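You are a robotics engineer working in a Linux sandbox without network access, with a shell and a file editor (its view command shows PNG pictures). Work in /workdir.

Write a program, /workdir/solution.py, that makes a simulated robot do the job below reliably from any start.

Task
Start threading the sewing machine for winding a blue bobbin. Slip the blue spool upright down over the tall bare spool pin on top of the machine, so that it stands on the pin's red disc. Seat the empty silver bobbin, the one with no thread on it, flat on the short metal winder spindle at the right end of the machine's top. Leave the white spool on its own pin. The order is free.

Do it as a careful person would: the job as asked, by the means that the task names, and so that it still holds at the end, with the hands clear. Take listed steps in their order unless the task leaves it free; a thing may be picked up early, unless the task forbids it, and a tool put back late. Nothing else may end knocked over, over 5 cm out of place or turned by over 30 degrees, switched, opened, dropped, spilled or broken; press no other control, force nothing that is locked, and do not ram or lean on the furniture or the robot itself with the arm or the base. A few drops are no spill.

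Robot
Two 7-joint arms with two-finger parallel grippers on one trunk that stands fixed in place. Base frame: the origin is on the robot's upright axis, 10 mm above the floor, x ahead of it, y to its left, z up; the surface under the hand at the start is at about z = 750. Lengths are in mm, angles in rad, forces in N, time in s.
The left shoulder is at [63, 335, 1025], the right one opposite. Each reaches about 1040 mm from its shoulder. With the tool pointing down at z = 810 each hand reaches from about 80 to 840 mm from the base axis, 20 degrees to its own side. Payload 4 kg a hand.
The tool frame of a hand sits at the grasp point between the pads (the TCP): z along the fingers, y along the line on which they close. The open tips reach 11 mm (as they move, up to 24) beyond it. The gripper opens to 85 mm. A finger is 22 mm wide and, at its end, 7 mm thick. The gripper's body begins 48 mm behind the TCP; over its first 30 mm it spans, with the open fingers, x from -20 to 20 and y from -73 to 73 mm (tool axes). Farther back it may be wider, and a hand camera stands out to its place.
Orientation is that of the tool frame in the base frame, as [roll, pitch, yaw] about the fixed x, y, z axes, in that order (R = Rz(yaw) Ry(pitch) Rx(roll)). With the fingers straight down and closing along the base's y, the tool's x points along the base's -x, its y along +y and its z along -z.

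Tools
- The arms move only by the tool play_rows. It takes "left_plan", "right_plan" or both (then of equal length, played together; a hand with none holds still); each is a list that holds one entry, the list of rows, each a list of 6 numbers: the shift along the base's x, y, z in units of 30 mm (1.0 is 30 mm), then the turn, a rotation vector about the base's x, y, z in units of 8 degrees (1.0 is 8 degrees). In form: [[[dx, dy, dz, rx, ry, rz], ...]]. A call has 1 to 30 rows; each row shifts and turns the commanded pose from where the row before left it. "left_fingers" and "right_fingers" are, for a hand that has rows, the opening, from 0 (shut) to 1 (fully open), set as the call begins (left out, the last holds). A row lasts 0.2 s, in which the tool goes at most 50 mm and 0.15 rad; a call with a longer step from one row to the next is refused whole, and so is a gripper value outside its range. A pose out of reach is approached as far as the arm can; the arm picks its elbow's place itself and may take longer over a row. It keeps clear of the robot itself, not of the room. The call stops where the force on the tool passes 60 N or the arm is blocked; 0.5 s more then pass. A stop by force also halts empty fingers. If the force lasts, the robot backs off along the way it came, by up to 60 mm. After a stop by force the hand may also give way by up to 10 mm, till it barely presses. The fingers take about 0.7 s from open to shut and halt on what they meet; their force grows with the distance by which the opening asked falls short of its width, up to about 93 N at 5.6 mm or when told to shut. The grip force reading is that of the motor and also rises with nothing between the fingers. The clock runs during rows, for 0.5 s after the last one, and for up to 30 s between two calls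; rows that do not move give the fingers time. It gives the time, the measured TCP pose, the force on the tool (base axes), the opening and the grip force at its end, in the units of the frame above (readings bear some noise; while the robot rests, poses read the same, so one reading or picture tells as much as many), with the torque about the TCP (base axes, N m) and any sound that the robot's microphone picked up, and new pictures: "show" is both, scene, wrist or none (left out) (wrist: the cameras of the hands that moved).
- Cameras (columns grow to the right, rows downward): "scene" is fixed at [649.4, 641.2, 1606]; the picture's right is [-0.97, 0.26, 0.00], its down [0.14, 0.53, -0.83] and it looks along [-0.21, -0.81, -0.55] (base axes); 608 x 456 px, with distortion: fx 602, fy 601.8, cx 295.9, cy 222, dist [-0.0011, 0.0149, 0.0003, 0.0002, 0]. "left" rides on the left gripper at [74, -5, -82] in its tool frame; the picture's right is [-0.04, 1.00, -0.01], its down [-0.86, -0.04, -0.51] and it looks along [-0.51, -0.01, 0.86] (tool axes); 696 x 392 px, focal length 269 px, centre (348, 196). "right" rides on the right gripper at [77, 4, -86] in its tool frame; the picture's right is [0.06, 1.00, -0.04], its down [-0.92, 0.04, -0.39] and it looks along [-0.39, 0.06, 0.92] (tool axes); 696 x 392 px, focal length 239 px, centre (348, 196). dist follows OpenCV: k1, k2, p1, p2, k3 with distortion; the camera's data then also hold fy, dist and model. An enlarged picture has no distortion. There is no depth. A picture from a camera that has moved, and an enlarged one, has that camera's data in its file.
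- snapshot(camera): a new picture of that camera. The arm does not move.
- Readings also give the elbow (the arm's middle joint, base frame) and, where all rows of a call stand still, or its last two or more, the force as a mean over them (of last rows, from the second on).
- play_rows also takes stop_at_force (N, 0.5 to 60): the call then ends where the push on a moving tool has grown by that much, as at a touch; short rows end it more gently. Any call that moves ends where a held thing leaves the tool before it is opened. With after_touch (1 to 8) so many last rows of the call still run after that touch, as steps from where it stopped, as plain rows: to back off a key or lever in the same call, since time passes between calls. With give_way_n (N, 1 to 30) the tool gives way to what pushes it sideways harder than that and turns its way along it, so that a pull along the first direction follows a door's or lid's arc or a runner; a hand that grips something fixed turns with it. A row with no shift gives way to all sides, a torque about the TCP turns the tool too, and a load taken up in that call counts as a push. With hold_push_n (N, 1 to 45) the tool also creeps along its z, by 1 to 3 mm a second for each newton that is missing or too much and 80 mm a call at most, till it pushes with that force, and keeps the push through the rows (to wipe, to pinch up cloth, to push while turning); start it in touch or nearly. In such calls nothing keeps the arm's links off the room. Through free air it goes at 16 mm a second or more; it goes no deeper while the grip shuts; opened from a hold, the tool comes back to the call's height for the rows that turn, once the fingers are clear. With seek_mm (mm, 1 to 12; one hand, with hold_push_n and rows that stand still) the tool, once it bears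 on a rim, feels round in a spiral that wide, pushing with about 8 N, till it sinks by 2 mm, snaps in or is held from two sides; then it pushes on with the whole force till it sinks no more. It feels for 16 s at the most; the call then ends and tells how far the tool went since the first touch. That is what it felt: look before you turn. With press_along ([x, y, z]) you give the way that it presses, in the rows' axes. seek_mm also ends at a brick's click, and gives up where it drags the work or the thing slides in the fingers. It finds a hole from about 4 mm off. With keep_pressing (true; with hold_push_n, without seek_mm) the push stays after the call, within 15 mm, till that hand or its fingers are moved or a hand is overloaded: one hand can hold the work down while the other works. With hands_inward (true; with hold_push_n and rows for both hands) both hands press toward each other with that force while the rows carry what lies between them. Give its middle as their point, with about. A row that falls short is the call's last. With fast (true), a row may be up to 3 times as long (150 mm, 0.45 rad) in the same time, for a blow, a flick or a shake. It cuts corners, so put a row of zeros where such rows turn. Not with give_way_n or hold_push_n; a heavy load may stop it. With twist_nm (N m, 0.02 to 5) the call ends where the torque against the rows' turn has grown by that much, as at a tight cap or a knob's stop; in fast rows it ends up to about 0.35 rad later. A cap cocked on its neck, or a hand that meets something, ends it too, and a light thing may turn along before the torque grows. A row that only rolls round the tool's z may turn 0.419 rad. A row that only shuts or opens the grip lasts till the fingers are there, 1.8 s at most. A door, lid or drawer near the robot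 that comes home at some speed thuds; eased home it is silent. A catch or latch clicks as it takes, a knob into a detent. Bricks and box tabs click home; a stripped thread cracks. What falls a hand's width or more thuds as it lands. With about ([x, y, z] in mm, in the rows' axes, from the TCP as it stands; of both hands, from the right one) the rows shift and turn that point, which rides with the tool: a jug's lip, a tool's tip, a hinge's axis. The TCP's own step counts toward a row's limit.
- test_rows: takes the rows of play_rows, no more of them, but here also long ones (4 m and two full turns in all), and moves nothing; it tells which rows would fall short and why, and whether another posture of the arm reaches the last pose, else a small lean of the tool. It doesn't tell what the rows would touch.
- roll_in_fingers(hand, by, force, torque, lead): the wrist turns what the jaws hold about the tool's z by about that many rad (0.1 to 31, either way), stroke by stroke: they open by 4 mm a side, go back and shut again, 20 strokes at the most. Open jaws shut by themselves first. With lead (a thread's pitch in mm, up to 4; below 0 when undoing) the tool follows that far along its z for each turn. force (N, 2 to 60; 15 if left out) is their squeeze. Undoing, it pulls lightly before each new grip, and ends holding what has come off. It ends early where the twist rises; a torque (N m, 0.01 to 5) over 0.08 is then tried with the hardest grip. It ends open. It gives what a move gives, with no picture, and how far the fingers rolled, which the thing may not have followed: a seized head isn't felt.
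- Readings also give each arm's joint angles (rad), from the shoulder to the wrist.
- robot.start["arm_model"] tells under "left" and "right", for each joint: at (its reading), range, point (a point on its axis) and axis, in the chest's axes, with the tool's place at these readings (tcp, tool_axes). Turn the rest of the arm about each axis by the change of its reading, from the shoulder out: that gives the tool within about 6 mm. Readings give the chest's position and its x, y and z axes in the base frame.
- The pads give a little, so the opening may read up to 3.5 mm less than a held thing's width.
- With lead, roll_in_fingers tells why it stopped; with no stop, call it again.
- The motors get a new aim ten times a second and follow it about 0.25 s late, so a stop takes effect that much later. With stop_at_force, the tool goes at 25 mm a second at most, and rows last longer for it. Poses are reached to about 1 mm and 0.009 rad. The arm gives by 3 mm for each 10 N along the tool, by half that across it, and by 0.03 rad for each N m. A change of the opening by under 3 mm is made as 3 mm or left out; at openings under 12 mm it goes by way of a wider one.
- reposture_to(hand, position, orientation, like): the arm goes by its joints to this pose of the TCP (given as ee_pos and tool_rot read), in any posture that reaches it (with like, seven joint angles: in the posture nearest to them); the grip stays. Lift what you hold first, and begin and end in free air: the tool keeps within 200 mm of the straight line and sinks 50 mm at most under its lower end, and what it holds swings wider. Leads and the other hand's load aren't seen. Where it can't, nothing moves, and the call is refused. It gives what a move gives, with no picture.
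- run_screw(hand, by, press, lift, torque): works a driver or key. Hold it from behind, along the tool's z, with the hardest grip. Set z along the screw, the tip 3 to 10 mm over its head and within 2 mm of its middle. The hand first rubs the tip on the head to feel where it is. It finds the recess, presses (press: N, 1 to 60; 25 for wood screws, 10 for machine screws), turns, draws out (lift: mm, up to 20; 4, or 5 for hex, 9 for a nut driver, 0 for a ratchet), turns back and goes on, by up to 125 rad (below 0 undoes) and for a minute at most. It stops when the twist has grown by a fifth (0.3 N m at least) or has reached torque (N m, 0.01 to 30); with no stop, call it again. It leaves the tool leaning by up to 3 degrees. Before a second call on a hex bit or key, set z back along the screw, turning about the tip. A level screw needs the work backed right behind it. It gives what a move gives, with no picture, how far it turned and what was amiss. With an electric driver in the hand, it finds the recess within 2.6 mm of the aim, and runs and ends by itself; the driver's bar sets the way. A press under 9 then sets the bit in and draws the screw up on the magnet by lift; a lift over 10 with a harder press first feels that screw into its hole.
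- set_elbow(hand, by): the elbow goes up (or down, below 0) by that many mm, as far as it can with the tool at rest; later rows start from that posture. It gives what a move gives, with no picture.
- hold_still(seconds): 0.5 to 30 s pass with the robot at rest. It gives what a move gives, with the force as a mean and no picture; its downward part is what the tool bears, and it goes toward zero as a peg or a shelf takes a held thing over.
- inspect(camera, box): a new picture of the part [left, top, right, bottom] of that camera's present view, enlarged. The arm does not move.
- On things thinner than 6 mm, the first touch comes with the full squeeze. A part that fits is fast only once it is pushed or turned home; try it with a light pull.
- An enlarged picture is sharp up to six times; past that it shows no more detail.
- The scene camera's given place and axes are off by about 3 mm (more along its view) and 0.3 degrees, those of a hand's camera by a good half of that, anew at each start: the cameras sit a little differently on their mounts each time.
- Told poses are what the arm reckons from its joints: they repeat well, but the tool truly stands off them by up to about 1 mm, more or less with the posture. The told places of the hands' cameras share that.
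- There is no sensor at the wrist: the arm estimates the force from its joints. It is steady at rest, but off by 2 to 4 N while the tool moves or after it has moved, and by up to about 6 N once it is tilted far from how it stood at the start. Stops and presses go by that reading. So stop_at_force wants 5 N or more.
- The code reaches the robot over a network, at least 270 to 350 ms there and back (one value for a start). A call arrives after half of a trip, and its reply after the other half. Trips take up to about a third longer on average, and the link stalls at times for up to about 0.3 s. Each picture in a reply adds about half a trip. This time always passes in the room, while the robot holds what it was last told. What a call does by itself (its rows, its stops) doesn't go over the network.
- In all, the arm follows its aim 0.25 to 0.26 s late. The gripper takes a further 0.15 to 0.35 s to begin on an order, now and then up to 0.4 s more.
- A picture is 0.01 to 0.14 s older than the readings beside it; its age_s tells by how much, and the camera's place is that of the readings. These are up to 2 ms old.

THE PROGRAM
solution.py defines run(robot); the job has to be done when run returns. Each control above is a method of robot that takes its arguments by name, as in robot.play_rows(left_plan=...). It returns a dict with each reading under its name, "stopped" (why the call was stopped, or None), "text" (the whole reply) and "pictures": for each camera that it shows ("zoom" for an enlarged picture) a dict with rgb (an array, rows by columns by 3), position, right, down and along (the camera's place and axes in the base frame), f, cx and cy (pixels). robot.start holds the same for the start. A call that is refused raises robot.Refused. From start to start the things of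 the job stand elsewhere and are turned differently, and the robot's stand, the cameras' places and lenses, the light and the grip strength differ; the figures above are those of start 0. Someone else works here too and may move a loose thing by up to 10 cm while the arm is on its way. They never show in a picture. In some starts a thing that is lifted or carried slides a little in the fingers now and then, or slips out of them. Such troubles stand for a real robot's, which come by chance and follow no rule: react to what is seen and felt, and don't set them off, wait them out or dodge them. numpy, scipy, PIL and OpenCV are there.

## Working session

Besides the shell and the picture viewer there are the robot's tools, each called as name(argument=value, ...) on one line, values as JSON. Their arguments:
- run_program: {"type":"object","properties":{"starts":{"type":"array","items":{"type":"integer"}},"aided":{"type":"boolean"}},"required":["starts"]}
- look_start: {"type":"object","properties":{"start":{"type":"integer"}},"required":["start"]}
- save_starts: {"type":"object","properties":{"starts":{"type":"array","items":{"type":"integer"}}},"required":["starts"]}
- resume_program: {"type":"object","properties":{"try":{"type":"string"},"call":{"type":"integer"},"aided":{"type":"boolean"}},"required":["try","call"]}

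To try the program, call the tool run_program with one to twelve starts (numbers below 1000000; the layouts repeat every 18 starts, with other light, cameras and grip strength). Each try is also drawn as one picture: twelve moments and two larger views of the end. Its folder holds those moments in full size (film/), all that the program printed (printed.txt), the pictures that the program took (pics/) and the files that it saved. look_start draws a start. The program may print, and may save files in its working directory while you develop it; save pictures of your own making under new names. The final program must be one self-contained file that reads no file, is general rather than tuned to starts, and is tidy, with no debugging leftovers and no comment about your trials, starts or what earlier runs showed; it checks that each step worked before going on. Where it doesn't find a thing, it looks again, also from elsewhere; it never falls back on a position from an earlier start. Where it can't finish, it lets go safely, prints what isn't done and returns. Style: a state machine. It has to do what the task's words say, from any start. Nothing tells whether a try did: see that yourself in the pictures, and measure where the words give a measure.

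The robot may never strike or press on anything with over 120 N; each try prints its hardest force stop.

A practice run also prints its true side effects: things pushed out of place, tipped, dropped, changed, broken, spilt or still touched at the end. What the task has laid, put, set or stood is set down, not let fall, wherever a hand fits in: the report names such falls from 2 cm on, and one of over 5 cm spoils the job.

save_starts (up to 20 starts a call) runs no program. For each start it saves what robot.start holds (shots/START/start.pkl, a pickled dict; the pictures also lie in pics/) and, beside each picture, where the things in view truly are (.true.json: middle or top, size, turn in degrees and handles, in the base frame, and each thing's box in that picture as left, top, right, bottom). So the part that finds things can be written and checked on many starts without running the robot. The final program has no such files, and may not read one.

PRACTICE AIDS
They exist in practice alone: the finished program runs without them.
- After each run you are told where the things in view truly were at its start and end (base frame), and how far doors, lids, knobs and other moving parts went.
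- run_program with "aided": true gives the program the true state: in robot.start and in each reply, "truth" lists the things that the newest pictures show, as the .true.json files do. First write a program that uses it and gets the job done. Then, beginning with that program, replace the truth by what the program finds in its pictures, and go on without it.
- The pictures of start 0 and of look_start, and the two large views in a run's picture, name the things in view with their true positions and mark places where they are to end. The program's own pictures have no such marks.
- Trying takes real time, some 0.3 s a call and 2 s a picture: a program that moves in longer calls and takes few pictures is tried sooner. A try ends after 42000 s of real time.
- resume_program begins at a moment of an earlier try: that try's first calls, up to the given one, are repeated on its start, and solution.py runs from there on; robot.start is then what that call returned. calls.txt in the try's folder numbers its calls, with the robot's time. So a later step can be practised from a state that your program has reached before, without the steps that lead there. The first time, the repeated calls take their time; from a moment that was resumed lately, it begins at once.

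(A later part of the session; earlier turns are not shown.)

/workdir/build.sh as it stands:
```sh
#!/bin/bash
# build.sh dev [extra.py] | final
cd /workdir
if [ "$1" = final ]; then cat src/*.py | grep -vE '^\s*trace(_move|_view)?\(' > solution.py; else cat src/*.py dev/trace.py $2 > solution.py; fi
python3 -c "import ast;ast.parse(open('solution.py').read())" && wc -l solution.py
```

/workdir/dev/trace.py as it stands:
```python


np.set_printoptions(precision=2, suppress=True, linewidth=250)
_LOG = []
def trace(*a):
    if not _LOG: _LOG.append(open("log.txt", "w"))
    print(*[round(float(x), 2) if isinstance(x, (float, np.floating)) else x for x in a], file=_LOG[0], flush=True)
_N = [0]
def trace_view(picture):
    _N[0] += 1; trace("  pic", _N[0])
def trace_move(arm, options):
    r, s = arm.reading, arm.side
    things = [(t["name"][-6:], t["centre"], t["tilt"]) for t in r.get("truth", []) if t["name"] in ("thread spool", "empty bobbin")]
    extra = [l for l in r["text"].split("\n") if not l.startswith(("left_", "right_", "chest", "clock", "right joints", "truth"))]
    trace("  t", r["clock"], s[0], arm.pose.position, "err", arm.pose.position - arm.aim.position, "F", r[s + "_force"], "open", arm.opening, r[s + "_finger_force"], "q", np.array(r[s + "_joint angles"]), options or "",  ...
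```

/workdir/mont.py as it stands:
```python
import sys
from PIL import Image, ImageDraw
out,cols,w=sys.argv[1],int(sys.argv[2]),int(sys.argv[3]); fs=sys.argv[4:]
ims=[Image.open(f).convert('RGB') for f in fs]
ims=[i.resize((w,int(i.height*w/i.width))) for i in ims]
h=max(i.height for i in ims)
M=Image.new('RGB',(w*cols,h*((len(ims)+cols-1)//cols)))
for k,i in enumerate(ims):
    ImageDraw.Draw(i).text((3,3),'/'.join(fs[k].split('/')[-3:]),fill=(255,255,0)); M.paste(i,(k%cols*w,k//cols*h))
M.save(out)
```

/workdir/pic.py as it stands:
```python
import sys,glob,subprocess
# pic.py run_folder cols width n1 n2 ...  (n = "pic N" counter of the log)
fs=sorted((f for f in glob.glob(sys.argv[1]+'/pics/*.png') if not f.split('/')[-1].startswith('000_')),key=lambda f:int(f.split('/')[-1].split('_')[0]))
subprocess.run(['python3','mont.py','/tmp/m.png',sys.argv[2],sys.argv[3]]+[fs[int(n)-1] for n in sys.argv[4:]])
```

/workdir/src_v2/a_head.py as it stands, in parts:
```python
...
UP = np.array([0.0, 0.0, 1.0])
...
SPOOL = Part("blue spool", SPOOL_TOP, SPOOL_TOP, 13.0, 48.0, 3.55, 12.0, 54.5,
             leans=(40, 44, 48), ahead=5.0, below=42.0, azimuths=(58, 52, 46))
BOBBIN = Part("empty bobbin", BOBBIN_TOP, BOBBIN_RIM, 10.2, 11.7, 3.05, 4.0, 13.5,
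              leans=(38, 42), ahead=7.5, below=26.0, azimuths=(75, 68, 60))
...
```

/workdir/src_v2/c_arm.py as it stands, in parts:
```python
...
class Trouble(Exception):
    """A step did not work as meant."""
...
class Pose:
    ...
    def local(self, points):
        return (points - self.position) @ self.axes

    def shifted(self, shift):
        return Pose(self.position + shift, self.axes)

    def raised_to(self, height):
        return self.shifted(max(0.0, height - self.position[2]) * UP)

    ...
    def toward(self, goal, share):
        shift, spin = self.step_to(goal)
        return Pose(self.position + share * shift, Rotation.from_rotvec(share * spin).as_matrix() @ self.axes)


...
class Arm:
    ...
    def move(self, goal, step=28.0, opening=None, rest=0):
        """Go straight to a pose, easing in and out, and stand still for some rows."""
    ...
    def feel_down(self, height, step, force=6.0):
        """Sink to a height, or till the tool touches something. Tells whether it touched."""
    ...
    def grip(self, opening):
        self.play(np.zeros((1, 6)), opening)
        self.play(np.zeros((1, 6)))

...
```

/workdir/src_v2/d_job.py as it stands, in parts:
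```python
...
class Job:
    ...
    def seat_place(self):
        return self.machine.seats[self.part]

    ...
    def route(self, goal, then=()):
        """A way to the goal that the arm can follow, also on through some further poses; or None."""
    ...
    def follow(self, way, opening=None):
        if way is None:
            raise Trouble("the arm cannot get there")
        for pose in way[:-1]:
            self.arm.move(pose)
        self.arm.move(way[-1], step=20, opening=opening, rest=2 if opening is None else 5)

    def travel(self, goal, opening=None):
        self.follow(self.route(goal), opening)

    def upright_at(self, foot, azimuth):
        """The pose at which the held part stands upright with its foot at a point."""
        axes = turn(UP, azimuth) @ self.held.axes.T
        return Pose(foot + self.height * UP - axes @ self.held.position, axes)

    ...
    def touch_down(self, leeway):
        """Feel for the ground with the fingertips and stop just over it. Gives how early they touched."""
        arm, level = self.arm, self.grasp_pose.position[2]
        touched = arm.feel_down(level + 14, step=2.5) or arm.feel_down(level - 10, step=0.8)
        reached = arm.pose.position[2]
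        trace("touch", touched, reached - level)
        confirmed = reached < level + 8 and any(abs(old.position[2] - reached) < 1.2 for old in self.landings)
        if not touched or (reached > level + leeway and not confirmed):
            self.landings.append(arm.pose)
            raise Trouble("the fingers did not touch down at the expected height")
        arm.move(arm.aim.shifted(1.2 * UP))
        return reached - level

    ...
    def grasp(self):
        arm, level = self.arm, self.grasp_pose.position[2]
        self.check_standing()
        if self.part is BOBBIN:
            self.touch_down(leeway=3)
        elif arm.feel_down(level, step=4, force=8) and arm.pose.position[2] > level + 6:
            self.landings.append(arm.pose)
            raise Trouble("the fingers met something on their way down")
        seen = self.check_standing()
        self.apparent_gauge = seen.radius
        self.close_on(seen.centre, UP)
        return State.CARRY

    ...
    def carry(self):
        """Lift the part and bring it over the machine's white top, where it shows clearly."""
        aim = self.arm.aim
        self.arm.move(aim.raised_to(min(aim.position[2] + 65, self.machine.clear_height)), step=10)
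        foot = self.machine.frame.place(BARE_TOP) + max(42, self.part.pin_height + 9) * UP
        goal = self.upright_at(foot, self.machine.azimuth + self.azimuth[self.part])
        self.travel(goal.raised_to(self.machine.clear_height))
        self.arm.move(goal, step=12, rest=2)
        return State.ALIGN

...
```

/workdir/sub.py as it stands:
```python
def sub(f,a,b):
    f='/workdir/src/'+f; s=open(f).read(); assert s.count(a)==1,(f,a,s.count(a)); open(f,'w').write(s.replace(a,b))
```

```bash
cd /workdir && python3 - <<'E'
from sub import sub
sub('d_job.py','''        goal = self.upright_at(foot, self.machine.azimuth + self.azimuth[self.part])
        self.travel(goal.raised_to(self.machine.clear_height))
''','''        for swing in (0, -12, -24):
            goal = self.upright_at(foot, self.machine.azimuth + self.azimuth[self.part] + swing)
            way = self.route(goal.raised_to(self.machine.clear_height), then=[goal])
            if way:
                break
        self.follow(way)
''')
sub('d_job.py','''arm.feel_down(level - 10, step=0.8)''','''arm.feel_down(level - 12, step=0.87)''')
sub('d_job.py','''        confirmed = reached < level + 8 and any(abs(old.position[2] - reached) < 1.2 for old in self.landings)
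        if not touched or (reached > level + leeway and not confirmed):''','''        confirmations = sum(abs(old.position[2] - reached) < 1.2 for old in self.landings)
        if not touched or reached > level + leeway + 3 * confirmations:''')
sub('d_job.py','''self.touch_down(leeway=3)''','''self.touch_down(leeway=5)''')
E
n=$(grep -n "STATE ALIGN" runs/017_start20/log.txt | head -1 | cut -d: -f1); sed -n "$n,\$p" runs/017_start20/log.txt | grep -vE "^(  pic|tint|test|lying 0.[0-3])" | head -50 | cut -c1-200; grep -hE "^(gap|touch)" runs/017_start*/log.txt | paste -sd' ' | fold -w 220
```

```text
STATE ALIGN blue spool
sight 10.5 0.89 1.0 [ 672.21  -87.18 1166.64] 10.43
held slide [0.12 0.23 0.24] pitch -0.5 65.27
  t 72.9 r [ 678.9  -57.8 1164.5] err [0. 0. 0.] F [-0.3, -0.6, -2.4] open 18.9 0.5 q [-0.05  0.55 -0.56  1.04 -0.08  1.02  0.58]   ['stopped in row 5 (right hand): the held thing left the tool; the c
TROUBLE stopped in row 5 (right hand): the held thing left the tool; the commanded pose is now the measured one
STATE RECOVER blue spool
  t 74.3 r [ 679.   -57.6 1164.8] err [0.1 0.2 0.3] F [0.1, 0.2, -2.0] open 18.9 0.1 q [-0.06  0.55 -0.56  1.04 -0.09  1.02  0.58]   
  t 75.8 r [ 679.   -57.6 1164.8] err [0. 0. 0.] F [0.1, 0.1, -2.2] open 33.6 0.1 q [-0.06  0.55 -0.56  1.04 -0.09  1.02  0.58] {'right_fingers': 0.3997330741927028}  
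  t 76.8 r [ 679.   -57.6 1164.8] err [0. 0. 0.] F [-0.2, 0.1, -2.1] open 33.6 0.1 q [-0.06  0.55 -0.56  1.04 -0.09  1.02  0.58]   
STATE VERIFY blue spool
  t 78.4 r [ 685.2  -46.3 1163.8] err [-0.1   0.25 -1.  ] F [-1.3, 1.2, -1.2] open 33.6 0.1 q [-0.02  0.56 -0.55  1.02 -0.07  1.01  0.57]   
  t 80.7 r [ 684.7  -46.7 1152.6] err [-0.6  -0.15 -0.16] F [-0.6, 0.4, -2.8] open 60.9 0.1 q [-0.03  0.56 -0.55  1.06 -0.07  0.98  0.58] {'right_fingers': 0.7058823529411765}  
  t 83.5 r [ 617.6 -134.4 1152.4] err [-0.5  -0.76 -0.36] F [0.3, 0.7, -0.7] open 60.9 0.1 q [-0.35  0.37 -0.66  1.37 -0.25  0.93  0.8 ]   
  t 85.8 r [ 617.8 -134.1 1152.5] err [-0.3  -0.46 -0.26] F [0.3, 0.8, -0.6] open 60.9 0.1 q [-0.35  0.37 -0.66  1.37 -0.25  0.93  0.8 ] {'right_fingers': 0.7058823529411765}  
  t 88.0 r [ 642.1 -102.2 1151.5] err [-0.44 -0.23 -1.26] F [0.9, 0.7, -1.3] open 60.9 0.1 q [-0.23  0.44 -0.62  1.27 -0.18  0.94  0.7 ]   
  t 90.2 r [ 641.8 -102.1 1152.3] err [-0.74 -0.13 -0.46] F [0.5, 0.8, -0.8] open 60.9 0.1 q [-0.23  0.44 -0.62  1.27 -0.18  0.93  0.7 ] {'right_fingers': 0.7058823529411765}  
TROUBLE the blue spool is not seen on its seat
STATE RECOVER blue spool
  t 92.3 r [ 641.8 -102.  1152.3] err [-0.74 -0.03 -0.46] F [0.5, 1.0, -0.8] open 60.9 0.0 q [-0.23  0.44 -0.62  1.27 -0.18  0.93  0.7 ]   
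STATE FIND blue spool
  t 95.7 r [ 367.3 -227.7 1152.3] err [ 0.06 -0.21  0.  ] F [1.2, 0.5, 1.1] open 60.9 0.1 q [-0.86 -0.02 -0.67  1.66 -0.52  1.56  1.69]   
  t 98.1 r [ 367.3 -227.7 1102.7] err [ 0.06 -0.21 -0.06] F [0.1, 0.0, -0.4] open 85.0 0.0 q [-0.84  0.   -0.67  1.8  -0.51  1.41  1.75] {'right_fingers': 1.0}  
sight 10.5 0.47 1.0 [ 416.15 -300.2   810.72] 8.88
  t 132.9 r [ 326.  -155.7 1102.9] err [ 0.68 -0.15  0.14] F [-1.1, 0.7, -1.6] open 85.0 0.1 q [-1.   -0.65 -0.65  2.05 -0.82  1.38  1.06]   
  t 135.2 r [ 326.  -155.8 1102.9] err [ 0.68 -0.25  0.14] F [-1.2, 0.7, -1.6] open 85.0 0.1 q [-1.   -0.65 -0.65  2.05 -0.82  1.38  1.06] {'right_fingers': 1.0}  
sight 10.5 0.38 0.93 [553.09 -11.12 810.72] 9.21
sight 10.5 0.35 1.0 [ 414.53 -295.22  810.72] 9.09
  t 191.1 r [ 325.5 -156.4 1180.5] err [ 0.18 -0.85  0.74] F [-0.2, 1.0, -1.4] open 85.0 0.1 q [-1.   -0.61 -0.58  1.81 -0.76  1.56  0.95]   
  t 194.3 r [ 613.6  -96.  1180.3] err [ 0.7  -0.31  0.54] F [1.0, 0.3, -1.4] open 85.0 0.1 q [-2.21 -0.53 -1.81  1.28 -1.09  1.38  1.07]   
  t 196.5 r [ 613.3  -95.7 1180.1] err [ 0.4  -0.01  0.34] F [0.9, 0.3, -1.3] open 85.0 0.0 q [-2.2  -0.52 -1.81  1.28 -1.09  1.38  1.07] {'right_fingers': 1.0}  
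sight 10.5 0.99 1.0 [ 675.4   -73.27 1102.72] 10.53
sight 10.5 0.99 1.0 [ 675.41  -73.24 1102.72] 10.51
sight 10.5 0.99 1.0 [ 675.41  -73.24 1102.72] 10.51
STATE APPROACH blue spool
headings [[0.0, 52.0], [10.0, 42.0], [10.0, 62.0], [20.0, 32.0], [20.0, 72.0], [30.0, 82.0]]
  t 200.4 r [ 613.2  -96.3 1190.2] err [ 0.3  -0.61  0.44] F [0.1, 1.0, -2.5] open 85.0 0.1 q [-2.21 -0.52 -1.81  1.25 -1.08  1.4   1.05]   
  t 202.0 r [ 614.2 -154.6 1190.5] err [0.04 0.3  0.74] F [1.3, 0.1, -1.4] open 85.0 0.1 q [-2.44 -0.5  -1.9   1.26 -1.15  1.53  1.32]   
  t 203.6 r [ 614.2 -154.7 1190.3] err [0.04 0.2  0.54] F [0.9, 0.3, -1.5] open 85.0 0.2 q [-2.44 -0.5  -1.9   1.26 -1.15  1.53  1.32]   
sight 10.5 0.99 1.0 [ 675.37  -73.16 1102.72] 10.58
headings [[0.0, 52.0], [10.0, 42.0], [10.0, 62.0], [20.0, 32.0], [20.0, 72.0], [30.0, 82.0]]
  t 206.6 r [ 672.3  -76.6 1189.4] err [-0.01  0.52 -0.36] F [0.8, 0.6, -1.7] open 85.0 0.0 q [-2.48 -0.65 -1.96  1.   -1.25  1.52  1.12]   
  t 208.9 r [ 673.   -77.2 1153.4] err [ 0.69 -0.08  0.68] F [-1.0, 0.3, -1.5] open 40.2 0.2 q [-2.45 -0.66 -1.98  1.12 -1.25  1.44  1.21] {'right_fingers': 0.4703213094868205}  
sight 10.5 0.99 1.0 [ 675.41  -73.31 1102.72] 10.54
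top [ 675.35  -73.28 1102.92] 0.05 1.01 762.76
  t 210.8 r [ 672.7  -77.4 1138.8] err [ 0.4  -0.16 -0.12] F [1.3, 0.0, -1.4] open 40.2 0.0 q [-2.44 -0.66 -1.98  1.17 -1.26  1.42  1.24]   
STATE GRASP blue spool
sight 10.5 0.97 1.0 [ 675.22  -73.44 1102.92] 10.52
  t 214.5 r [ 672.6  -76.5 1097.1] err [0.3  0.74 0.49] F [-0.4, 0.0, -0.1] open 40.2 0.1 q [-2.41 -0.69 -1.99  1.27 -1.3   1.35  1.33] {'stop_at_force': 8}  
sight 10.5 0.98 1.0 [ 675.22  -73.58 1102.92] 10.53
  t 217.5 r [ 672.6  -76.8 1097.9] err [0.3  0.44 1.29] F [-0.4, -0.1, -0.1] open 24.8 21.6 q [-2.41 -0.69 -1.99  1.27 -1.3   1.35  1.33] {'right_fingers': 0.22555242315121166}  
gap [ 0.07 -0.28  0.38] touch True -3.49 gap [-0.29 -0.15  0.68] gap [0.01 0.32 0.18] touch True -0.94 gap [ 0.04 -0.99 -1.37] gap [0.23 0.2  0.34] touch True -2.64 gap [ 0.21 -0.35  0.39] gap [-0.5   0.61 -0.49] touch T
rue 5.6 touch True 4.88 touch True 3.77 touch True 4.55 touch True 4.64 touch True 5.03 touch True 4.55 gap [-0.8  -0.33  0.44] touch True -2.89 gap [0.24 0.11 1.38] gap [-0.27  0.12  0.6 ] touch True -2.72 gap [-0.27 -0
.05  0.54] gap [ 0.06 -0.53 -1.17] touch True 0.37 gap [ 0.4  -0.21  0.44] gap [-0.83 -0.05  0.7 ] touch True -0.19 gap [ 0.06 -0.74  0.88]
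```

View /workdir/runs/017_start20/film.png

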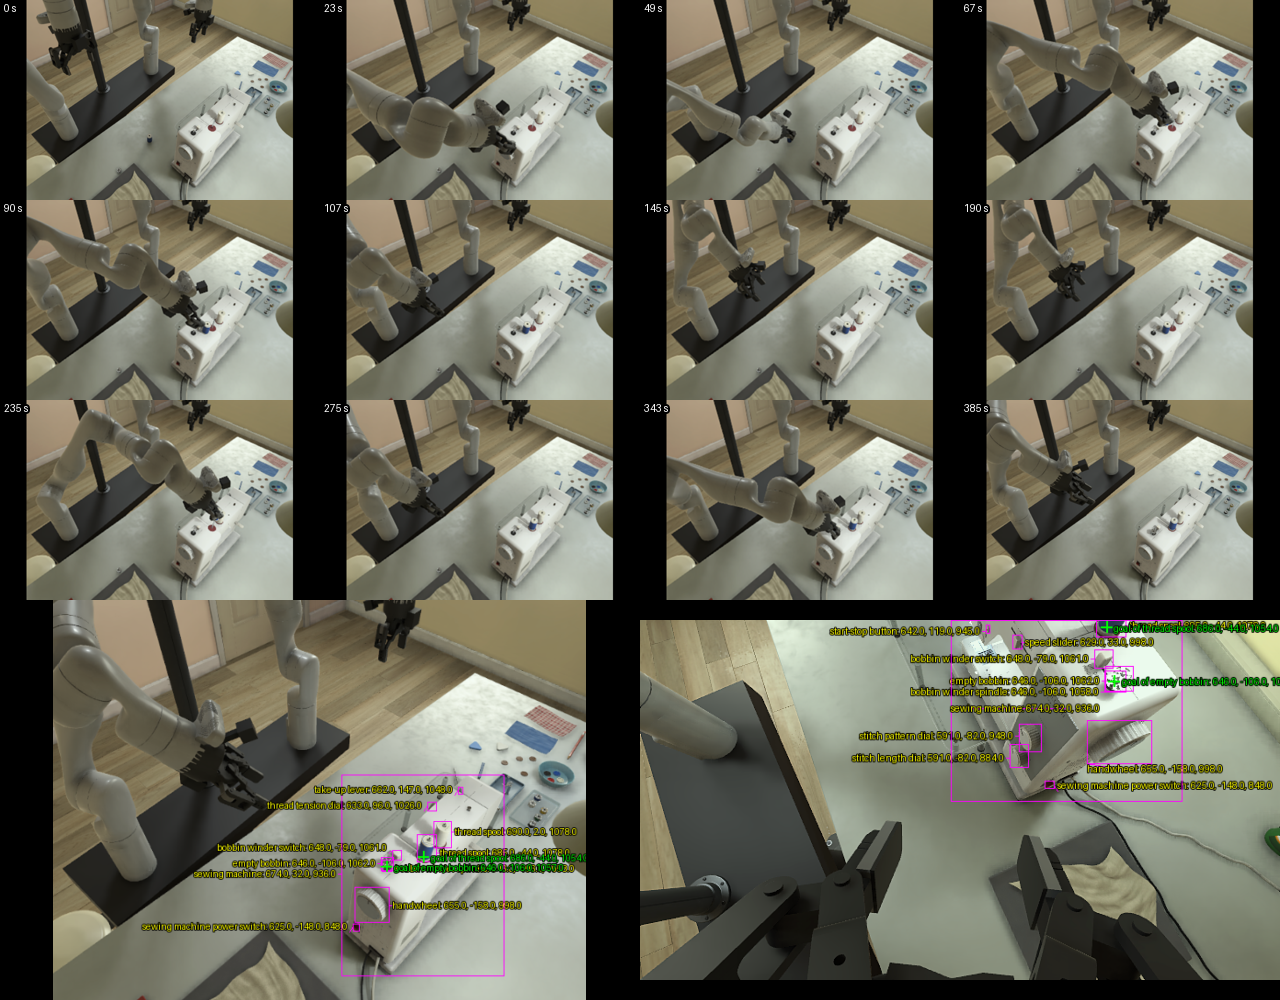

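```bash
cd /workdir && cat > dev/e8.py <<'E'

DROPS = {SPOOL: 2, BOBBIN: 3}
class DevJob(Job):
    rng = None
    def align(self):
        m, arm, part = self.machine, self.arm, self.part
        if self.rng is None: self.rng = np.random.default_rng(int(abs(m.table) * 1000))
        if DROPS[part] <= 0: return super().align()
        DROPS[part] -= 1; self.setbacks[part] = 0
        home = self.upright_at(self.seat_place, m.azimuth + self.azimuth[part])
        over = home.shifted((part.pin_height + 14) * UP).raised_to(self.seat_place[2] + 65)
        share = self.rng.uniform(0, 0.9)
        arm.move(arm.aim.toward(over, share))
        arm.grip(self.width + 3); self.robot.hold_still(seconds=2); arm.grip(45)
        name = "empty bobbin" if part is BOBBIN else "thread spool"
        T = [(np.round(m.frame.local(np.array(t['centre']))).tolist(), t['tilt']) for t in self.robot.snapshot(camera="right")["truth"] + self.robot.snapshot(camera="scene")["truth"] if t["name"] == name]
        T = [t for t in T if abs(t[0][1] - 46) + abs(t[0][0]) > 6]
        _N[0] += 2
        raise Trouble(f"DEV {name[-6:]} {round(share, 2)} {T[:1]}")
def run(robot): DevJob(robot).run()
E
./build.sh dev dev/e8.py
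```

```text
1240 solution.py
```

run_program(starts=[1,4,6,7], aided=true)

```text
start 1: the program ran to its end; ended at 1416 s after 710 calls; force stops 0; side effects: none; picture: runs/018_start1/film.png
truly, at the start (base frame, mm): thread spool middle [455.0, 48.0, 781.0], turned -86.0 degrees; right spool pin top [702.0, 151.0, 1049.0], turned -86.0 degrees; empty bobbin middle [384.0, 18.0, 763.0], turned 9.0 degrees; bobbin winder top [673.0, 82.0, 1051.0], turned -86.0 degrees; spool thread middle [655.0, 195.0, 1034.0]; thread tension dial middle [627.0, 279.0, 1020.0], turned to -0.0 degrees (shut -90.0, open 90.0); bobbin winder switch middle [671.0, 110.0, 1056.0], slid to 0.0 (shut 0.0, open 10.0); speed slider middle [633.0, 217.0, 992.0], slid to 20.0 (shut 0.0, open 40.0); bobbin winder spindle middle [673.0, 82.0, 1053.0], turned to 0.0 degrees (shut 0.0, open 360.0); thread spool middle [699.0, 196.0, 1073.0], turned -86.0 degrees; take-up lever middle [646.0, 335.0, 1043.0], slid to 0.0 (shut -1.0, open 51.0); stitch pattern dial middle [615.0, 97.0, 942.0], turned to -60.0 degrees (shut -60.0, open 60.0)
truly, at the end (base frame, mm): thread spool middle [872.0, 207.0, 770.0], turned -22.0 degrees; right spool pin top [702.0, 151.0, 1049.0], turned -86.0 degrees; empty bobbin middle [673.0, 82.0, 1057.0], turned 12.0 degrees; bobbin winder top [673.0, 82.0, 1051.0], turned -86.0 degrees; bobbin winder spindle middle [673.0, 82.0, 1053.0], turned to -33.0 degrees (shut 0.0, open 360.0); bobbin winder switch middle [671.0, 110.0, 1056.0], slid to 0.0 (shut 0.0, open 10.0); handwheel middle [691.0, 33.0, 992.0], turned to 0.0 degrees (shut 0.0, open 360.0); stitch pattern dial middle [615.0, 97.0, 942.0], turned to -60.0 degrees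 (shut -60.0, open 60.0); spool thread middle [655.0, 195.0, 1034.0]; thread spool middle [699.0, 196.0, 1073.0], turned -86.0 degrees; stitch length dial middle [615.0, 97.0, 878.0], turned to -50.0 degrees (shut -100.0, open 100.0); speed slider middle [633.0, 217.0, 992.0], slid to 20.0 (shut 0.0, open 40.0); sewing machine power switch middle [659.0, 38.0, 842.0], slid to 10.0 (shut 0.0, open 10.0); thread tension dial middle [627.0, 279.0, 1020.0], turned to -0.0 degrees (shut -90.0, open 90.0); sewing machine middle [678.0, 224.0, 930.0], turned -86.0 degrees; start-stop button middle [631.0, 304.0, 940.0], slid to -0.0 (shut 0.0, open 2.0)
truly, parts that move: thread tension dial turns from -90 (shut) to 90 (open) degrees: -0 at the start, -0 to -0 on the way, -0 at the end; bobbin winder switch slides from 0 (shut) to 10 (open) mm: 0 at the start, 0 to 0 on the way, 0 at the end; speed slider slides from 0 (shut) to 40 (open) mm: 20 at the start, 20 to 20 on the way, 20 at the end; bobbin winder spindle turns from 0 (shut) to 360 (open) degrees: 0 at the start, -33 to 0 on the way, -33 at the end; take-up lever slides from -1 (shut) to 51 (open) mm: 0 at the start, 0 to 0 on the way, 0 at the end; stitch pattern dial turns from -60 (shut) to 60 (open) degrees: -60 at the start, -60 to -60 on the way, -60 at the end; start-stop button slides from 0 (shut) to 2 (open) mm: -0 at the start, -0 to -0 on the way, -0 at the end; handwheel turns from 0 (shut) to 360 (open) degrees: 0 at the start, 0 to 0 on the way, 0 at the end
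approach: the blue spool is no longer where it was seen
align: DEV  spool 0.8 [([174.0, 44.0, -279.0], 90)]
verify: the blue spool is not seen on its seat
find: the blue spool was not found within reach
find: the blue spool was not found within reach
find: the blue spool was not found within reach
align: DEV bobbin 0.18 [([-9.0, -50.0, 5.0], 0)]
align: DEV bobbin 0.55 [([1.0, -22.0, 6.0], 178)]
verify: the empty bobbin is not seen on its seat
align: DEV bobbin 0.03 [([-7.0, -42.0, 5.0], 180)]
seat: the empty bobbin has shifted in the fingers
seat: the empty bobbin has shifted in the fingers
NOT DONE: the blue spool is not seated.
The empty bobbin is seated.

start 4: the program ran to its end; ended at 2247 s after 1055 calls; force stops 0; side effects: spool blue was dropped, not set down; picture: runs/018_start4/film.png
truly, at the start (base frame, mm): thread spool middle [423.0, -65.0, 786.0], turned -89.0 degrees; right spool pin top [675.0, 24.0, 1054.0], turned -89.0 degrees; empty bobbin middle [414.0, -194.0, 768.0], turned -171.0 degrees; bobbin winder top [643.0, -43.0, 1056.0], turned -89.0 degrees; thread tension dial middle [607.0, 156.0, 1025.0], turned to -0.0 degrees (shut -90.0, open 90.0); take-up lever middle [630.0, 211.0, 1047.0], slid to 0.0 (shut -1.0, open 51.0); bobbin winder switch middle [642.0, -15.0, 1060.0], slid to 0.0 (shut 0.0, open 10.0); thread spool middle [675.0, 70.0, 1078.0], turned -89.0 degrees; speed slider middle [610.0, 94.0, 997.0], slid to 20.0 (shut 0.0, open 40.0); spool thread middle [652.0, 170.0, 1038.0]; bobbin winder spindle middle [643.0, -43.0, 1057.0], turned to 0.0 degrees (shut 0.0, open 360.0); stitch pattern dial middle [585.0, -25.0, 947.0], turned to -60.0 degrees (shut -60.0, open 60.0); handwheel middle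 [657.0, -94.0, 997.0], turned to 0.0 degrees (shut 0.0, open 360.0)
truly, at the end (base frame, mm): thread spool middle [680.0, -26.0, 1065.0], turned -176.0 degrees; right spool pin top [675.0, 24.0, 1054.0], turned -89.0 degrees; empty bobbin middle [660.0, -27.0, 1064.0], turned -76.0 degrees; bobbin winder top [643.0, -43.0, 1056.0], turned -89.0 degrees; bobbin winder spindle middle [643.0, -43.0, 1057.0], turned to -24.9 degrees (shut 0.0, open 360.0); bobbin winder switch middle [642.0, -15.0, 1060.0], slid to 0.0 (shut 0.0, open 10.0); handwheel middle [657.0, -94.0, 997.0], turned to -0.0 degrees (shut 0.0, open 360.0); stitch pattern dial middle [585.0, -25.0, 947.0], turned to -60.0 degrees (shut -60.0, open 60.0); thread spool middle [675.0, 70.0, 1078.0], turned -89.0 degrees; stitch length dial middle [585.0, -25.0, 883.0], turned to -50.0 degrees (shut -100.0, open 100.0); speed slider middle [610.0, 94.0, 997.0], slid to 20.0 (shut 0.0, open 40.0); sewing machine power switch middle [626.0, -86.0, 847.0], slid to 10.0 (shut 0.0, open 10.0); thread tension dial middle [607.0, 156.0, 1025.0], turned to 0.0 degrees (shut -90.0, open 90.0); sewing machine middle [655.0, 98.0, 935.0], turned -89.0 degrees; spool thread middle [652.0, 170.0, 1038.0]; take-up lever middle [630.0, 211.0, 1047.0], slid to 0.0 (shut -1.0, open 51.0)
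truly, parts that move: thread tension dial turns from -90 (shut) to 90 (open) degrees: -0 at the start, -0 to -0 on the way, 0 at the end; take-up lever slides from -1 (shut) to 51 (open) mm: 0 at the start, 0 to 0 on the way, 0 at the end; bobbin winder switch slides from 0 (shut) to 10 (open) mm: 0 at the start, 0 to 0 on the way, 0 at the end; speed slider slides from 0 (shut) to 40 (open) mm: 20 at the start, 20 to 20 on the way, 20 at the end; bobbin winder spindle turns from 0 (shut) to 360 (open) degrees: 0 at the start, -24.9 to 8.6 on the way, -24.9 at the end; stitch pattern dial turns from -60 (shut) to 60 (open) degrees: -60 at the start, -60 to -60 on the way, -60 at the end; handwheel turns from 0 (shut) to 360 (open) degrees: 0 at the start, 0 to 0 on the way, -0 at the end; stitch length dial turns from -100 (shut) to 100 (open) degrees: -50 at the start, -50 to -50 on the way, -50 at the end
align: DEV  spool 0.49 [([-1.0, -51.0, 12.0], 90)]
find: the blue spool was not found within reach
find: the blue spool was not found within reach
find: the blue spool was not found within reach
align: DEV bobbin 0.41 [([-18.0, -47.0, 10.0], 90)]
verify: the empty bobbin is not seen on its seat
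find: the empty bobbin was not found within reach
find: the empty bobbin was not found within reach
NOT DONE: the blue spool is not seated.
NOT DONE: the empty bobbin is not seated.

start 6: the program ran to its end; ended at 2148 s after 1170 calls; force stops 0; side effects: none; picture: runs/018_start6/film.png
truly, at the start (base frame, mm): thread spool middle [412.0, -78.0, 789.0], turned -91.0 degrees; right spool pin top [667.0, 4.0, 1056.0], turned -91.0 degrees; empty bobbin middle [305.0, -97.0, 771.0], turned -157.0 degrees; bobbin winder top [632.0, -62.0, 1059.0], turned -91.0 degrees; thread tension dial middle [602.0, 138.0, 1028.0], turned to -0.0 degrees (shut -90.0, open 90.0); take-up lever middle [626.0, 192.0, 1050.0], slid to 0.0 (shut -1.0, open 51.0); speed slider middle [603.0, 75.0, 1000.0], slid to 20.0 (shut 0.0, open 40.0); thread spool middle [667.0, 50.0, 1080.0], turned -91.0 degrees; spool thread middle [647.0, 151.0, 1041.0]; bobbin winder spindle middle [632.0, -62.0, 1060.0], turned to 0.0 degrees (shut 0.0, open 360.0); bobbin winder switch middle [633.0, -34.0, 1063.0], slid to 0.0 (shut 0.0, open 10.0); handwheel middle [646.0, -113.0, 1000.0], turned to 0.0 degrees (shut 0.0, open 360.0); stitch pattern dial middle [575.0, -42.0, 950.0], turned to -60.0 degrees (shut -60.0, open 60.0)
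truly, at the end (base frame, mm): thread spool middle [693.0, -45.0, 1068.0], turned -142.0 degrees; right spool pin top [667.0, 4.0, 1056.0], turned -91.0 degrees; empty bobbin middle [632.0, -62.0, 1065.0], turned 52.0 degrees; bobbin winder top [632.0, -62.0, 1059.0], turned -91.0 degrees; bobbin winder spindle middle [632.0, -62.0, 1060.0], turned to 12.1 degrees (shut 0.0, open 360.0); bobbin winder switch middle [633.0, -34.0, 1063.0], slid to 0.0 (shut 0.0, open 10.0); handwheel middle [646.0, -113.0, 1000.0], turned to -0.0 degrees (shut 0.0, open 360.0); stitch pattern dial middle [575.0, -42.0, 950.0], turned to -60.0 degrees (shut -60.0, open 60.0); thread spool middle [667.0, 50.0, 1080.0], turned -91.0 degrees; stitch length dial middle [575.0, -42.0, 886.0], turned to -50.0 degrees (shut -100.0, open 100.0); speed slider middle [603.0, 75.0, 1000.0], slid to 20.0 (shut 0.0, open 40.0); sewing machine power switch middle [615.0, -105.0, 850.0], slid to 10.0 (shut 0.0, open 10.0); thread tension dial middle [602.0, 138.0, 1028.0], turned to -0.0 degrees (shut -90.0, open 90.0); sewing machine middle [649.0, 79.0, 938.0], turned -91.0 degrees; spool thread middle [647.0, 151.0, 1041.0]; take-up lever middle [626.0, 192.0, 1050.0], slid to 0.0 (shut -1.0, open 51.0)
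truly, parts that move: thread tension dial turns from -90 (shut) to 90 (open) degrees: -0 at the start, -0 to -0 on the way, -0 at the end; take-up lever slides from -1 (shut) to 51 (open) mm: 0 at the start, 0 to 0 on the way, 0 at the end; speed slider slides from 0 (shut) to 40 (open) mm: 20 at the start, 20 to 20 on the way, 20 at the end; bobbin winder spindle turns from 0 (shut) to 360 (open) degrees: 0 at the start, 0 to 12.1 on the way, 12.1 at the end; bobbin winder switch slides from 0 (shut) to 10 (open) mm: 0 at the start, 0 to 0 on the way, 0 at the end; handwheel turns from 0 (shut) to 360 (open) degrees: 0 at the start, 0 to 0 on the way, -0 at the end; stitch pattern dial turns from -60 (shut) to 60 (open) degrees: -60 at the start, -60 to -60 on the way, -60 at the end; stitch length dial turns from -100 (shut) to 100 (open) degrees: -50 at the start, -50 to -50 on the way, -50 at the end
align: DEV  spool 0.69 [([-13.0, -42.0, 23.0], 0)]
verify: the blue spool is not seen on its seat
align: DEV  spool 0.59 [([24.0, -49.0, 11.0], 90)]
find: the blue spool was not found within reach
find: the blue spool was not found within reach
find: the blue spool was not found within reach
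align: DEV bobbin 0.4 [([-18.0, -53.0, 5.0], 0)]
verify: the empty bobbin is not seen on its seat
grasp: the fingers did not touch down at the expected height
align: DEV bobbin 0.44 [([-10.0, -47.0, 5.0], 0)]
verify: the empty bobbin is not seen on its seat
grasp: the fingers did not touch down at the expected height
align: DEV bobbin 0.29 [([-19.0, -50.0, 5.0], 0)]
verify: the empty bobbin is not seen on its seat
grasp: the fingers did not touch down at the expected height
NOT DONE: the blue spool is not seated.
The empty bobbin is seated.

start 7: the program ran to its end; ended at 1521 s after 796 calls; force stops 0; side effects: none; picture: runs/018_start7/film.png
truly, at the start (base frame, mm): thread spool middle [452.0, -31.0, 782.0], turned -96.0 degrees; right spool pin top [714.0, 25.0, 1050.0], turned -96.0 degrees; empty bobbin middle [353.0, -32.0, 764.0], turned 46.0 degrees; bobbin winder top [673.0, -37.0, 1052.0], turned -96.0 degrees; thread tension dial middle [663.0, 165.0, 1021.0], turned to -0.0 degrees (shut -90.0, open 90.0); bobbin winder spindle middle [673.0, -37.0, 1053.0], turned to 0.0 degrees (shut 0.0, open 360.0); bobbin winder switch middle [676.0, -9.0, 1056.0], slid to 0.0 (shut 0.0, open 10.0); speed slider middle [658.0, 103.0, 993.0], slid to 20.0 (shut 0.0, open 40.0); take-up lever middle [692.0, 216.0, 1043.0], slid to 0.0 (shut -1.0, open 51.0); thread spool middle [719.0, 71.0, 1074.0], turned -96.0 degrees; spool thread middle [701.0, 179.0, 1035.0]; handwheel middle [682.0, -89.0, 993.0], turned to 0.0 degrees (shut 0.0, open 360.0); stitch pattern dial middle [618.0, -12.0, 943.0], turned to -60.0 degrees (shut -60.0, open 60.0)
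truly, at the end (base frame, mm): thread spool middle [713.0, 25.0, 1074.0], turned -99.0 degrees; right spool pin top [714.0, 25.0, 1050.0], turned -96.0 degrees; empty bobbin middle [692.0, 2.0, 1059.0], turned 44.0 degrees; bobbin winder top [673.0, -37.0, 1052.0], turned -96.0 degrees; bobbin winder spindle middle [673.0, -37.0, 1053.0], turned to -0.1 degrees (shut 0.0, open 360.0); bobbin winder switch middle [676.0, -9.0, 1056.0], slid to 0.0 (shut 0.0, open 10.0); handwheel middle [682.0, -89.0, 993.0], turned to 0.0 degrees (shut 0.0, open 360.0); stitch pattern dial middle [618.0, -12.0, 943.0], turned to -60.0 degrees (shut -60.0, open 60.0); thread spool middle [719.0, 71.0, 1074.0], turned -96.0 degrees; stitch length dial middle [618.0, -12.0, 879.0], turned to -50.0 degrees (shut -100.0, open 100.0); speed slider middle [658.0, 103.0, 993.0], slid to 20.0 (shut 0.0, open 40.0); sewing machine power switch middle [652.0, -78.0, 843.0], slid to 10.0 (shut 0.0, open 10.0); thread tension dial middle [663.0, 165.0, 1021.0], turned to -0.0 degrees (shut -90.0, open 90.0); sewing machine middle [703.0, 101.0, 931.0], turned -96.0 degrees; spool thread middle [701.0, 179.0, 1035.0]; take-up lever middle [692.0, 216.0, 1043.0], slid to 0.0 (shut -1.0, open 51.0)
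truly, parts that move: thread tension dial turns from -90 (shut) to 90 (open) degrees: -0 at the start, -0 to -0 on the way, -0 at the end; bobbin winder spindle turns from 0 (shut) to 360 (open) degrees: 0 at the start, -0.1 to 0 on the way, -0.1 at the end; bobbin winder switch slides from 0 (shut) to 10 (open) mm: 0 at the start, 0 to 0 on the way, 0 at the end; speed slider slides from 0 (shut) to 40 (open) mm: 20 at the start, 20 to 20 on the way, 20 at the end; take-up lever slides from -1 (shut) to 51 (open) mm: 0 at the start, 0 to 0 on the way, 0 at the end; handwheel turns from 0 (shut) to 360 (open) degrees: 0 at the start, 0 to 0 on the way, 0 at the end; stitch pattern dial turns from -60 (shut) to 60 (open) degrees: -60 at the start, -60 to -60 on the way, -60 at the end; stitch length dial turns from -100 (shut) to 100 (open) degrees: -50 at the start, -50 to -50 on the way, -50 at the end
approach: the blue spool is no longer where it was seen
align: DEV  spool 0.1 [([18.0, -54.0, 12.0], 90)]
align: DEV  spool 0.11 [([-9.0, -42.0, 24.0], 0)]
align: DEV bobbin 0.87 [([-19.0, -25.0, 10.0], 90)]
verify: the empty bobbin is not seen on its seat
find: the empty bobbin was not found within reach
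find: the empty bobbin was not found within reach
find: the empty bobbin was not found within reach
The blue spool is seated.
NOT DONE: the empty bobbin is not seated.
```

```bash
cd /workdir && for s in 4 6 7; do echo == $s; grep -E "^(TROUBLE|middle)|^lying 0\.(4[7-9]|[5-9])|^test right" runs/018_start$s/log.txt | cut -c1-110 | awk '{k=substr($0,1,10); if(k=="test right"){n++; last=$0} else {if(n)print n" x "last; n=0; print}}' | awk '/not found within/{c++; if(c%3==1)print; next} /DEV/{c=0} c==0{print}' | head -30; done; grep -nE -B6 "^TROUBLE.*shifted" runs/018_start1/log.txt | grep -E "pic|sight|slid" ; grep -E "^(held|gap|before)" runs/018_start1/log.txt
```

```text
== 4
TROUBLE DEV  spool 0.49 [([-1.0, -51.0, 12.0], 90)]
lying 0.7 [ 664.63  -31.25 1065.62] 96 1 [32.52 46.4  71.97]
4 x test right hand would fall short: row 7, 8 (row 7: joint 6 at its end (1 is at the shoulder); short by 43.0 mm
lying 0.49 [ 656.24  -31.85 1065.62] 102.0 0.95 [64.97 66.37 71.87]
lying 0.51 [ 622.77   71.67 1065.62] 0 1 [112.51 113.44 114.85]
TROUBLE the blue spool was not found within reach
TROUBLE DEV bobbin 0.41 [([-18.0, -47.0, 10.0], 90)]
TROUBLE the empty bobbin is not seen on its seat
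lying 0.66 [207.08  33.53 770.82] 174 1 [135.96 120.41 118.41]
lying 0.7 [ 656.6   -23.82 1062.82] 0 1 [61.69 61.98 58.74]
lying 0.84 [ 656.84  -24.32 1062.82] 2.0 0.95 [55.25 53.39 49.5 ]
lying 0.85 [ 656.12  -23.82 1062.82] 2.0 1.01 [52.98 51.32 47.88]
middle [ 656.51  -23.84 1061.07] 0.36 300.45
lying 0.83 [ 656.51  -24.08 1061.07] 2.0 1.01 [51.71 50.67 47.13]
lying 0.66 [207.12  28.33 770.82] 174 1 [124.35 109.69 107.78]
lying 0.76 [ 657.26  -23.49 1062.82] 6 1 [57.   56.87 54.75]
lying 0.85 [ 658.54  -24.01 1062.82] 4.0 0.95 [58.88 58.44 55.37]
lying 0.83 [ 657.75  -23.25 1062.82] 4.0 0.98 [63.91 61.25 56.37]
middle [ 658.15  -23.22 1059.87] 0.36 299.25
lying 0.83 [ 657.9   -23.22 1059.87] 4.0 1.01 [48.06 48.32 47.53]
lying 0.66 [206.85  33.21 770.82] 174 1 [139.62 123.75 121.32]
lying 0.76 [ 658.21  -24.47 1062.82] 6 1 [65.56 66.24 63.45]
lying 0.83 [ 658.98  -24.72 1062.82] 6.0 0.98 [63.   62.53 60.12]
lying 0.82 [ 658.21  -24.22 1062.82] 6.0 1.01 [61.93 60.62 57.  ]
middle [ 658.59  -24.2  1060.83] 0.36 300.21
lying 0.82 [ 658.1   -24.44 1060.83] 6.0 1.01 [52.06 50.25 49.36]
lying 0.66 [206.72  33.56 770.82] 174 1 [153.24 135.71 133.26]
lying 0.71 [ 659.48  -23.83 1062.82] 6 1 [57.   56.45 55.59]
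lying 0.84 [ 659.74  -24.34 1062.82] 6.0 0.95 [56.93 56.4  54.  ]
lying 0.83 [ 659.24  -24.07 1062.82] 6.0 1.01 [61.2  60.52 56.06]
== 6
TROUBLE DEV  spool 0.69 [([-13.0, -42.0, 23.0], 0)]
TROUBLE the blue spool is not seen on its seat
TROUBLE DEV  spool 0.59 [([24.0, -49.0, 11.0], 90)]
lying 0.74 [ 690.31  -44.77 1070.06] 126 1 [ 54.37  73.54 124.74]
22 x test right hand would fall short: row 5, 6, 7, 8 (row 5: joint 6 at its end (1 is at the shoulder); short by 7
lying 0.52 [ 617.84   53.27 1070.06] 0 1 [141.1  130.98 126.57]
TROUBLE the blue spool was not found within reach
TROUBLE DEV bobbin 0.4 [([-18.0, -53.0, 5.0], 0)]
TROUBLE the empty bobbin is not seen on its seat
lying 0.49 [ 496.65 -344.92  775.26] 174 1 [150.7  136.04 112.53]
21 x test right hand would fall short: row 2, 3 (row 2: joint 1, 6 at its end (1 is at the shoulder); short by 38.0
TROUBLE the fingers did not touch down at the expected height
lying 0.52 [ 201.33 -133.09  775.26] 0 1 [41.38 34.87 28.55]
14 x test right hand would fall short: row 5, 6, 7 (row 5: joint 6 at its end (1 is at the shoulder); short by 98.0
TROUBLE DEV bobbin 0.44 [([-10.0, -47.0, 5.0], 0)]
TROUBLE the empty bobbin is not seen on its seat
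lying 0.51 [ 201.02 -133.39  775.26] 0 1 [42.27 35.17 28.56]
21 x test right hand would fall short: row 2, 3 (row 2: joint 1, 4 at its end (1 is at the shoulder); short by 11.0
TROUBLE the fingers did not touch down at the expected height
lying 0.62 [ 196.12 -259.92  775.26] 12 1 [17.08 11.51  8.06]
8 x test right hand would fall short: row 5, 6, 7, 8 (row 5: joint 4 at its end (1 is at the shoulder); short by 1
lying 0.56 [ 201.44 -133.16  775.26] 0 1 [41.68 35.71 29.41]
12 x test right hand would fall short: row 5, 6, 7 (row 5: joint 6 at its end (1 is at the shoulder); short by 113.
TROUBLE DEV bobbin 0.29 [([-19.0, -50.0, 5.0], 0)]
TROUBLE the empty bobbin is not seen on its seat
lying 0.56 [ 201.17 -133.22  775.26] 0 1 [39.51 33.45 27.23]
23 x test right hand would fall short: row 2, 3 (row 2: joint 4, 6 at its end (1 is at the shoulder); short by 81.0
TROUBLE the fingers did not touch down at the expected height
lying 0.55 [ 201.11 -133.16  775.26] 0 1 [44.26 37.42 30.69]
== 7
TROUBLE the blue spool is no longer where it was seen
TROUBLE DEV  spool 0.1 [([18.0, -54.0, 12.0], 90)]
lying 0.82 [ 727.8   -30.77 1062.4 ] 6 1 [ 67.59  80.91 140.84]
8 x test right hand would fall short: row 5, 6, 7, 8 (row 5: joint 6 at its end (1 is at the shoulder); short by 1
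lying 0.9 [ 727.8   -30.77 1062.4 ] 4.0 0.95 [ 54.    70.2  130.62]
lying 0.87 [ 724.83  -30.77 1062.4 ] 2.0 0.95 [ 52.07  68.85 129.86]
middle [ 726.3   -30.67 1061.79] 1.48 304.39
lying 0.88 [ 728.23  -31.32 1061.79] 2.0 0.95 [ 55.    67.   119.03]
TROUBLE DEV  spool 0.11 [([-9.0, -42.0, 24.0], 0)]
TROUBLE DEV bobbin 0.87 [([-19.0, -25.0, 10.0], 90)]
TROUBLE the empty bobbin is not seen on its seat
lying 0.47 [243.84  25.09 767.6 ] 168 1 [118.58  97.35  72.05]
lying 0.69 [ 691.99    1.82 1059.6 ] 138 1 [87.94 81.95 79.05]
4 x test right hand would fall short: row 5, 6, 7, 8 (row 5: joint 3, 6 at its end (1 is at the shoulder); short b
lying 0.74 [ 652.16  247.   1059.6 ] 6 1 [114.04 109.75 109.88]
28 x test right hand would fall short: row 5, 6, 7, 8 (row 5: joint 3, 6 at its end (1 is at the shoulder); short b
TROUBLE the empty bobbin was not found within reach
1131-  pic 376
1132-sight 10.1 0.67 0.79 [ 672.05   79.59 1079.74] 10.27
1133-slid [-0.87 -2.46  0.  ]
1158-  pic 378
1159-sight 10.1 0.7 0.78 [ 672.81   81.28 1080.29] 10.37
1160-slid [-0.01 -1.26  0.  ]
held slide [ 0.45 -0.75 -0.25] pitch 0.0 41.19
held slide [-3.69  0.59  2.65] pitch 1.5 40.09
held slide [-0.91 -0.33  1.67] pitch 0.5 41.25
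gap [0.25 0.6  1.14]
before release [0.26 0.39 0.55]
```

```bash
cd /workdir; grep -nE -B1 "^lying 0\.[0-9]+ \[ *6[5-9].* 1065.62\] [0-9]+\.0 " runs/018_start4/log.txt | cut -c1-150; grep -nE "^lying 0\.[6-9].* 1065.62\]" runs/018_start4/log.txt | cut -c1-100; P=$(grep -E -B1 "^lying 0\.[0-9]+ \[ *6[5-9].* 1065.62\] [0-9]+\.0 " runs/018_start4/log.txt | grep pic | awk '{print $2}'); set -- $P; python3 pic.py runs/018_start4 2 500 $(($1-3)) $P
```

```text
183-  pic 57
184:lying 0.49 [ 656.24  -31.85 1065.62] 102.0 0.95 [64.97 66.37 71.87]
--
372-  pic 135
373:lying 0.47 [ 658.    -31.29 1065.62] 106.0 0.95 [57.52 59.04 65.58]
--
562-  pic 214
563:lying 0.5 [ 658.01  -31.26 1065.62] 106.0 0.95 [58.56 61.72 68.65]
175:lying 0.7 [ 664.63  -31.25 1065.62] 96 1 [32.52 46.4  71.97]
364:lying 0.68 [ 665.2   -30.69 1065.62] 96 1 [32.53 46.78 72.14]
554:lying 0.72 [ 665.21  -31.26 1065.62] 96 1 [29.28 41.62 65.81]
```

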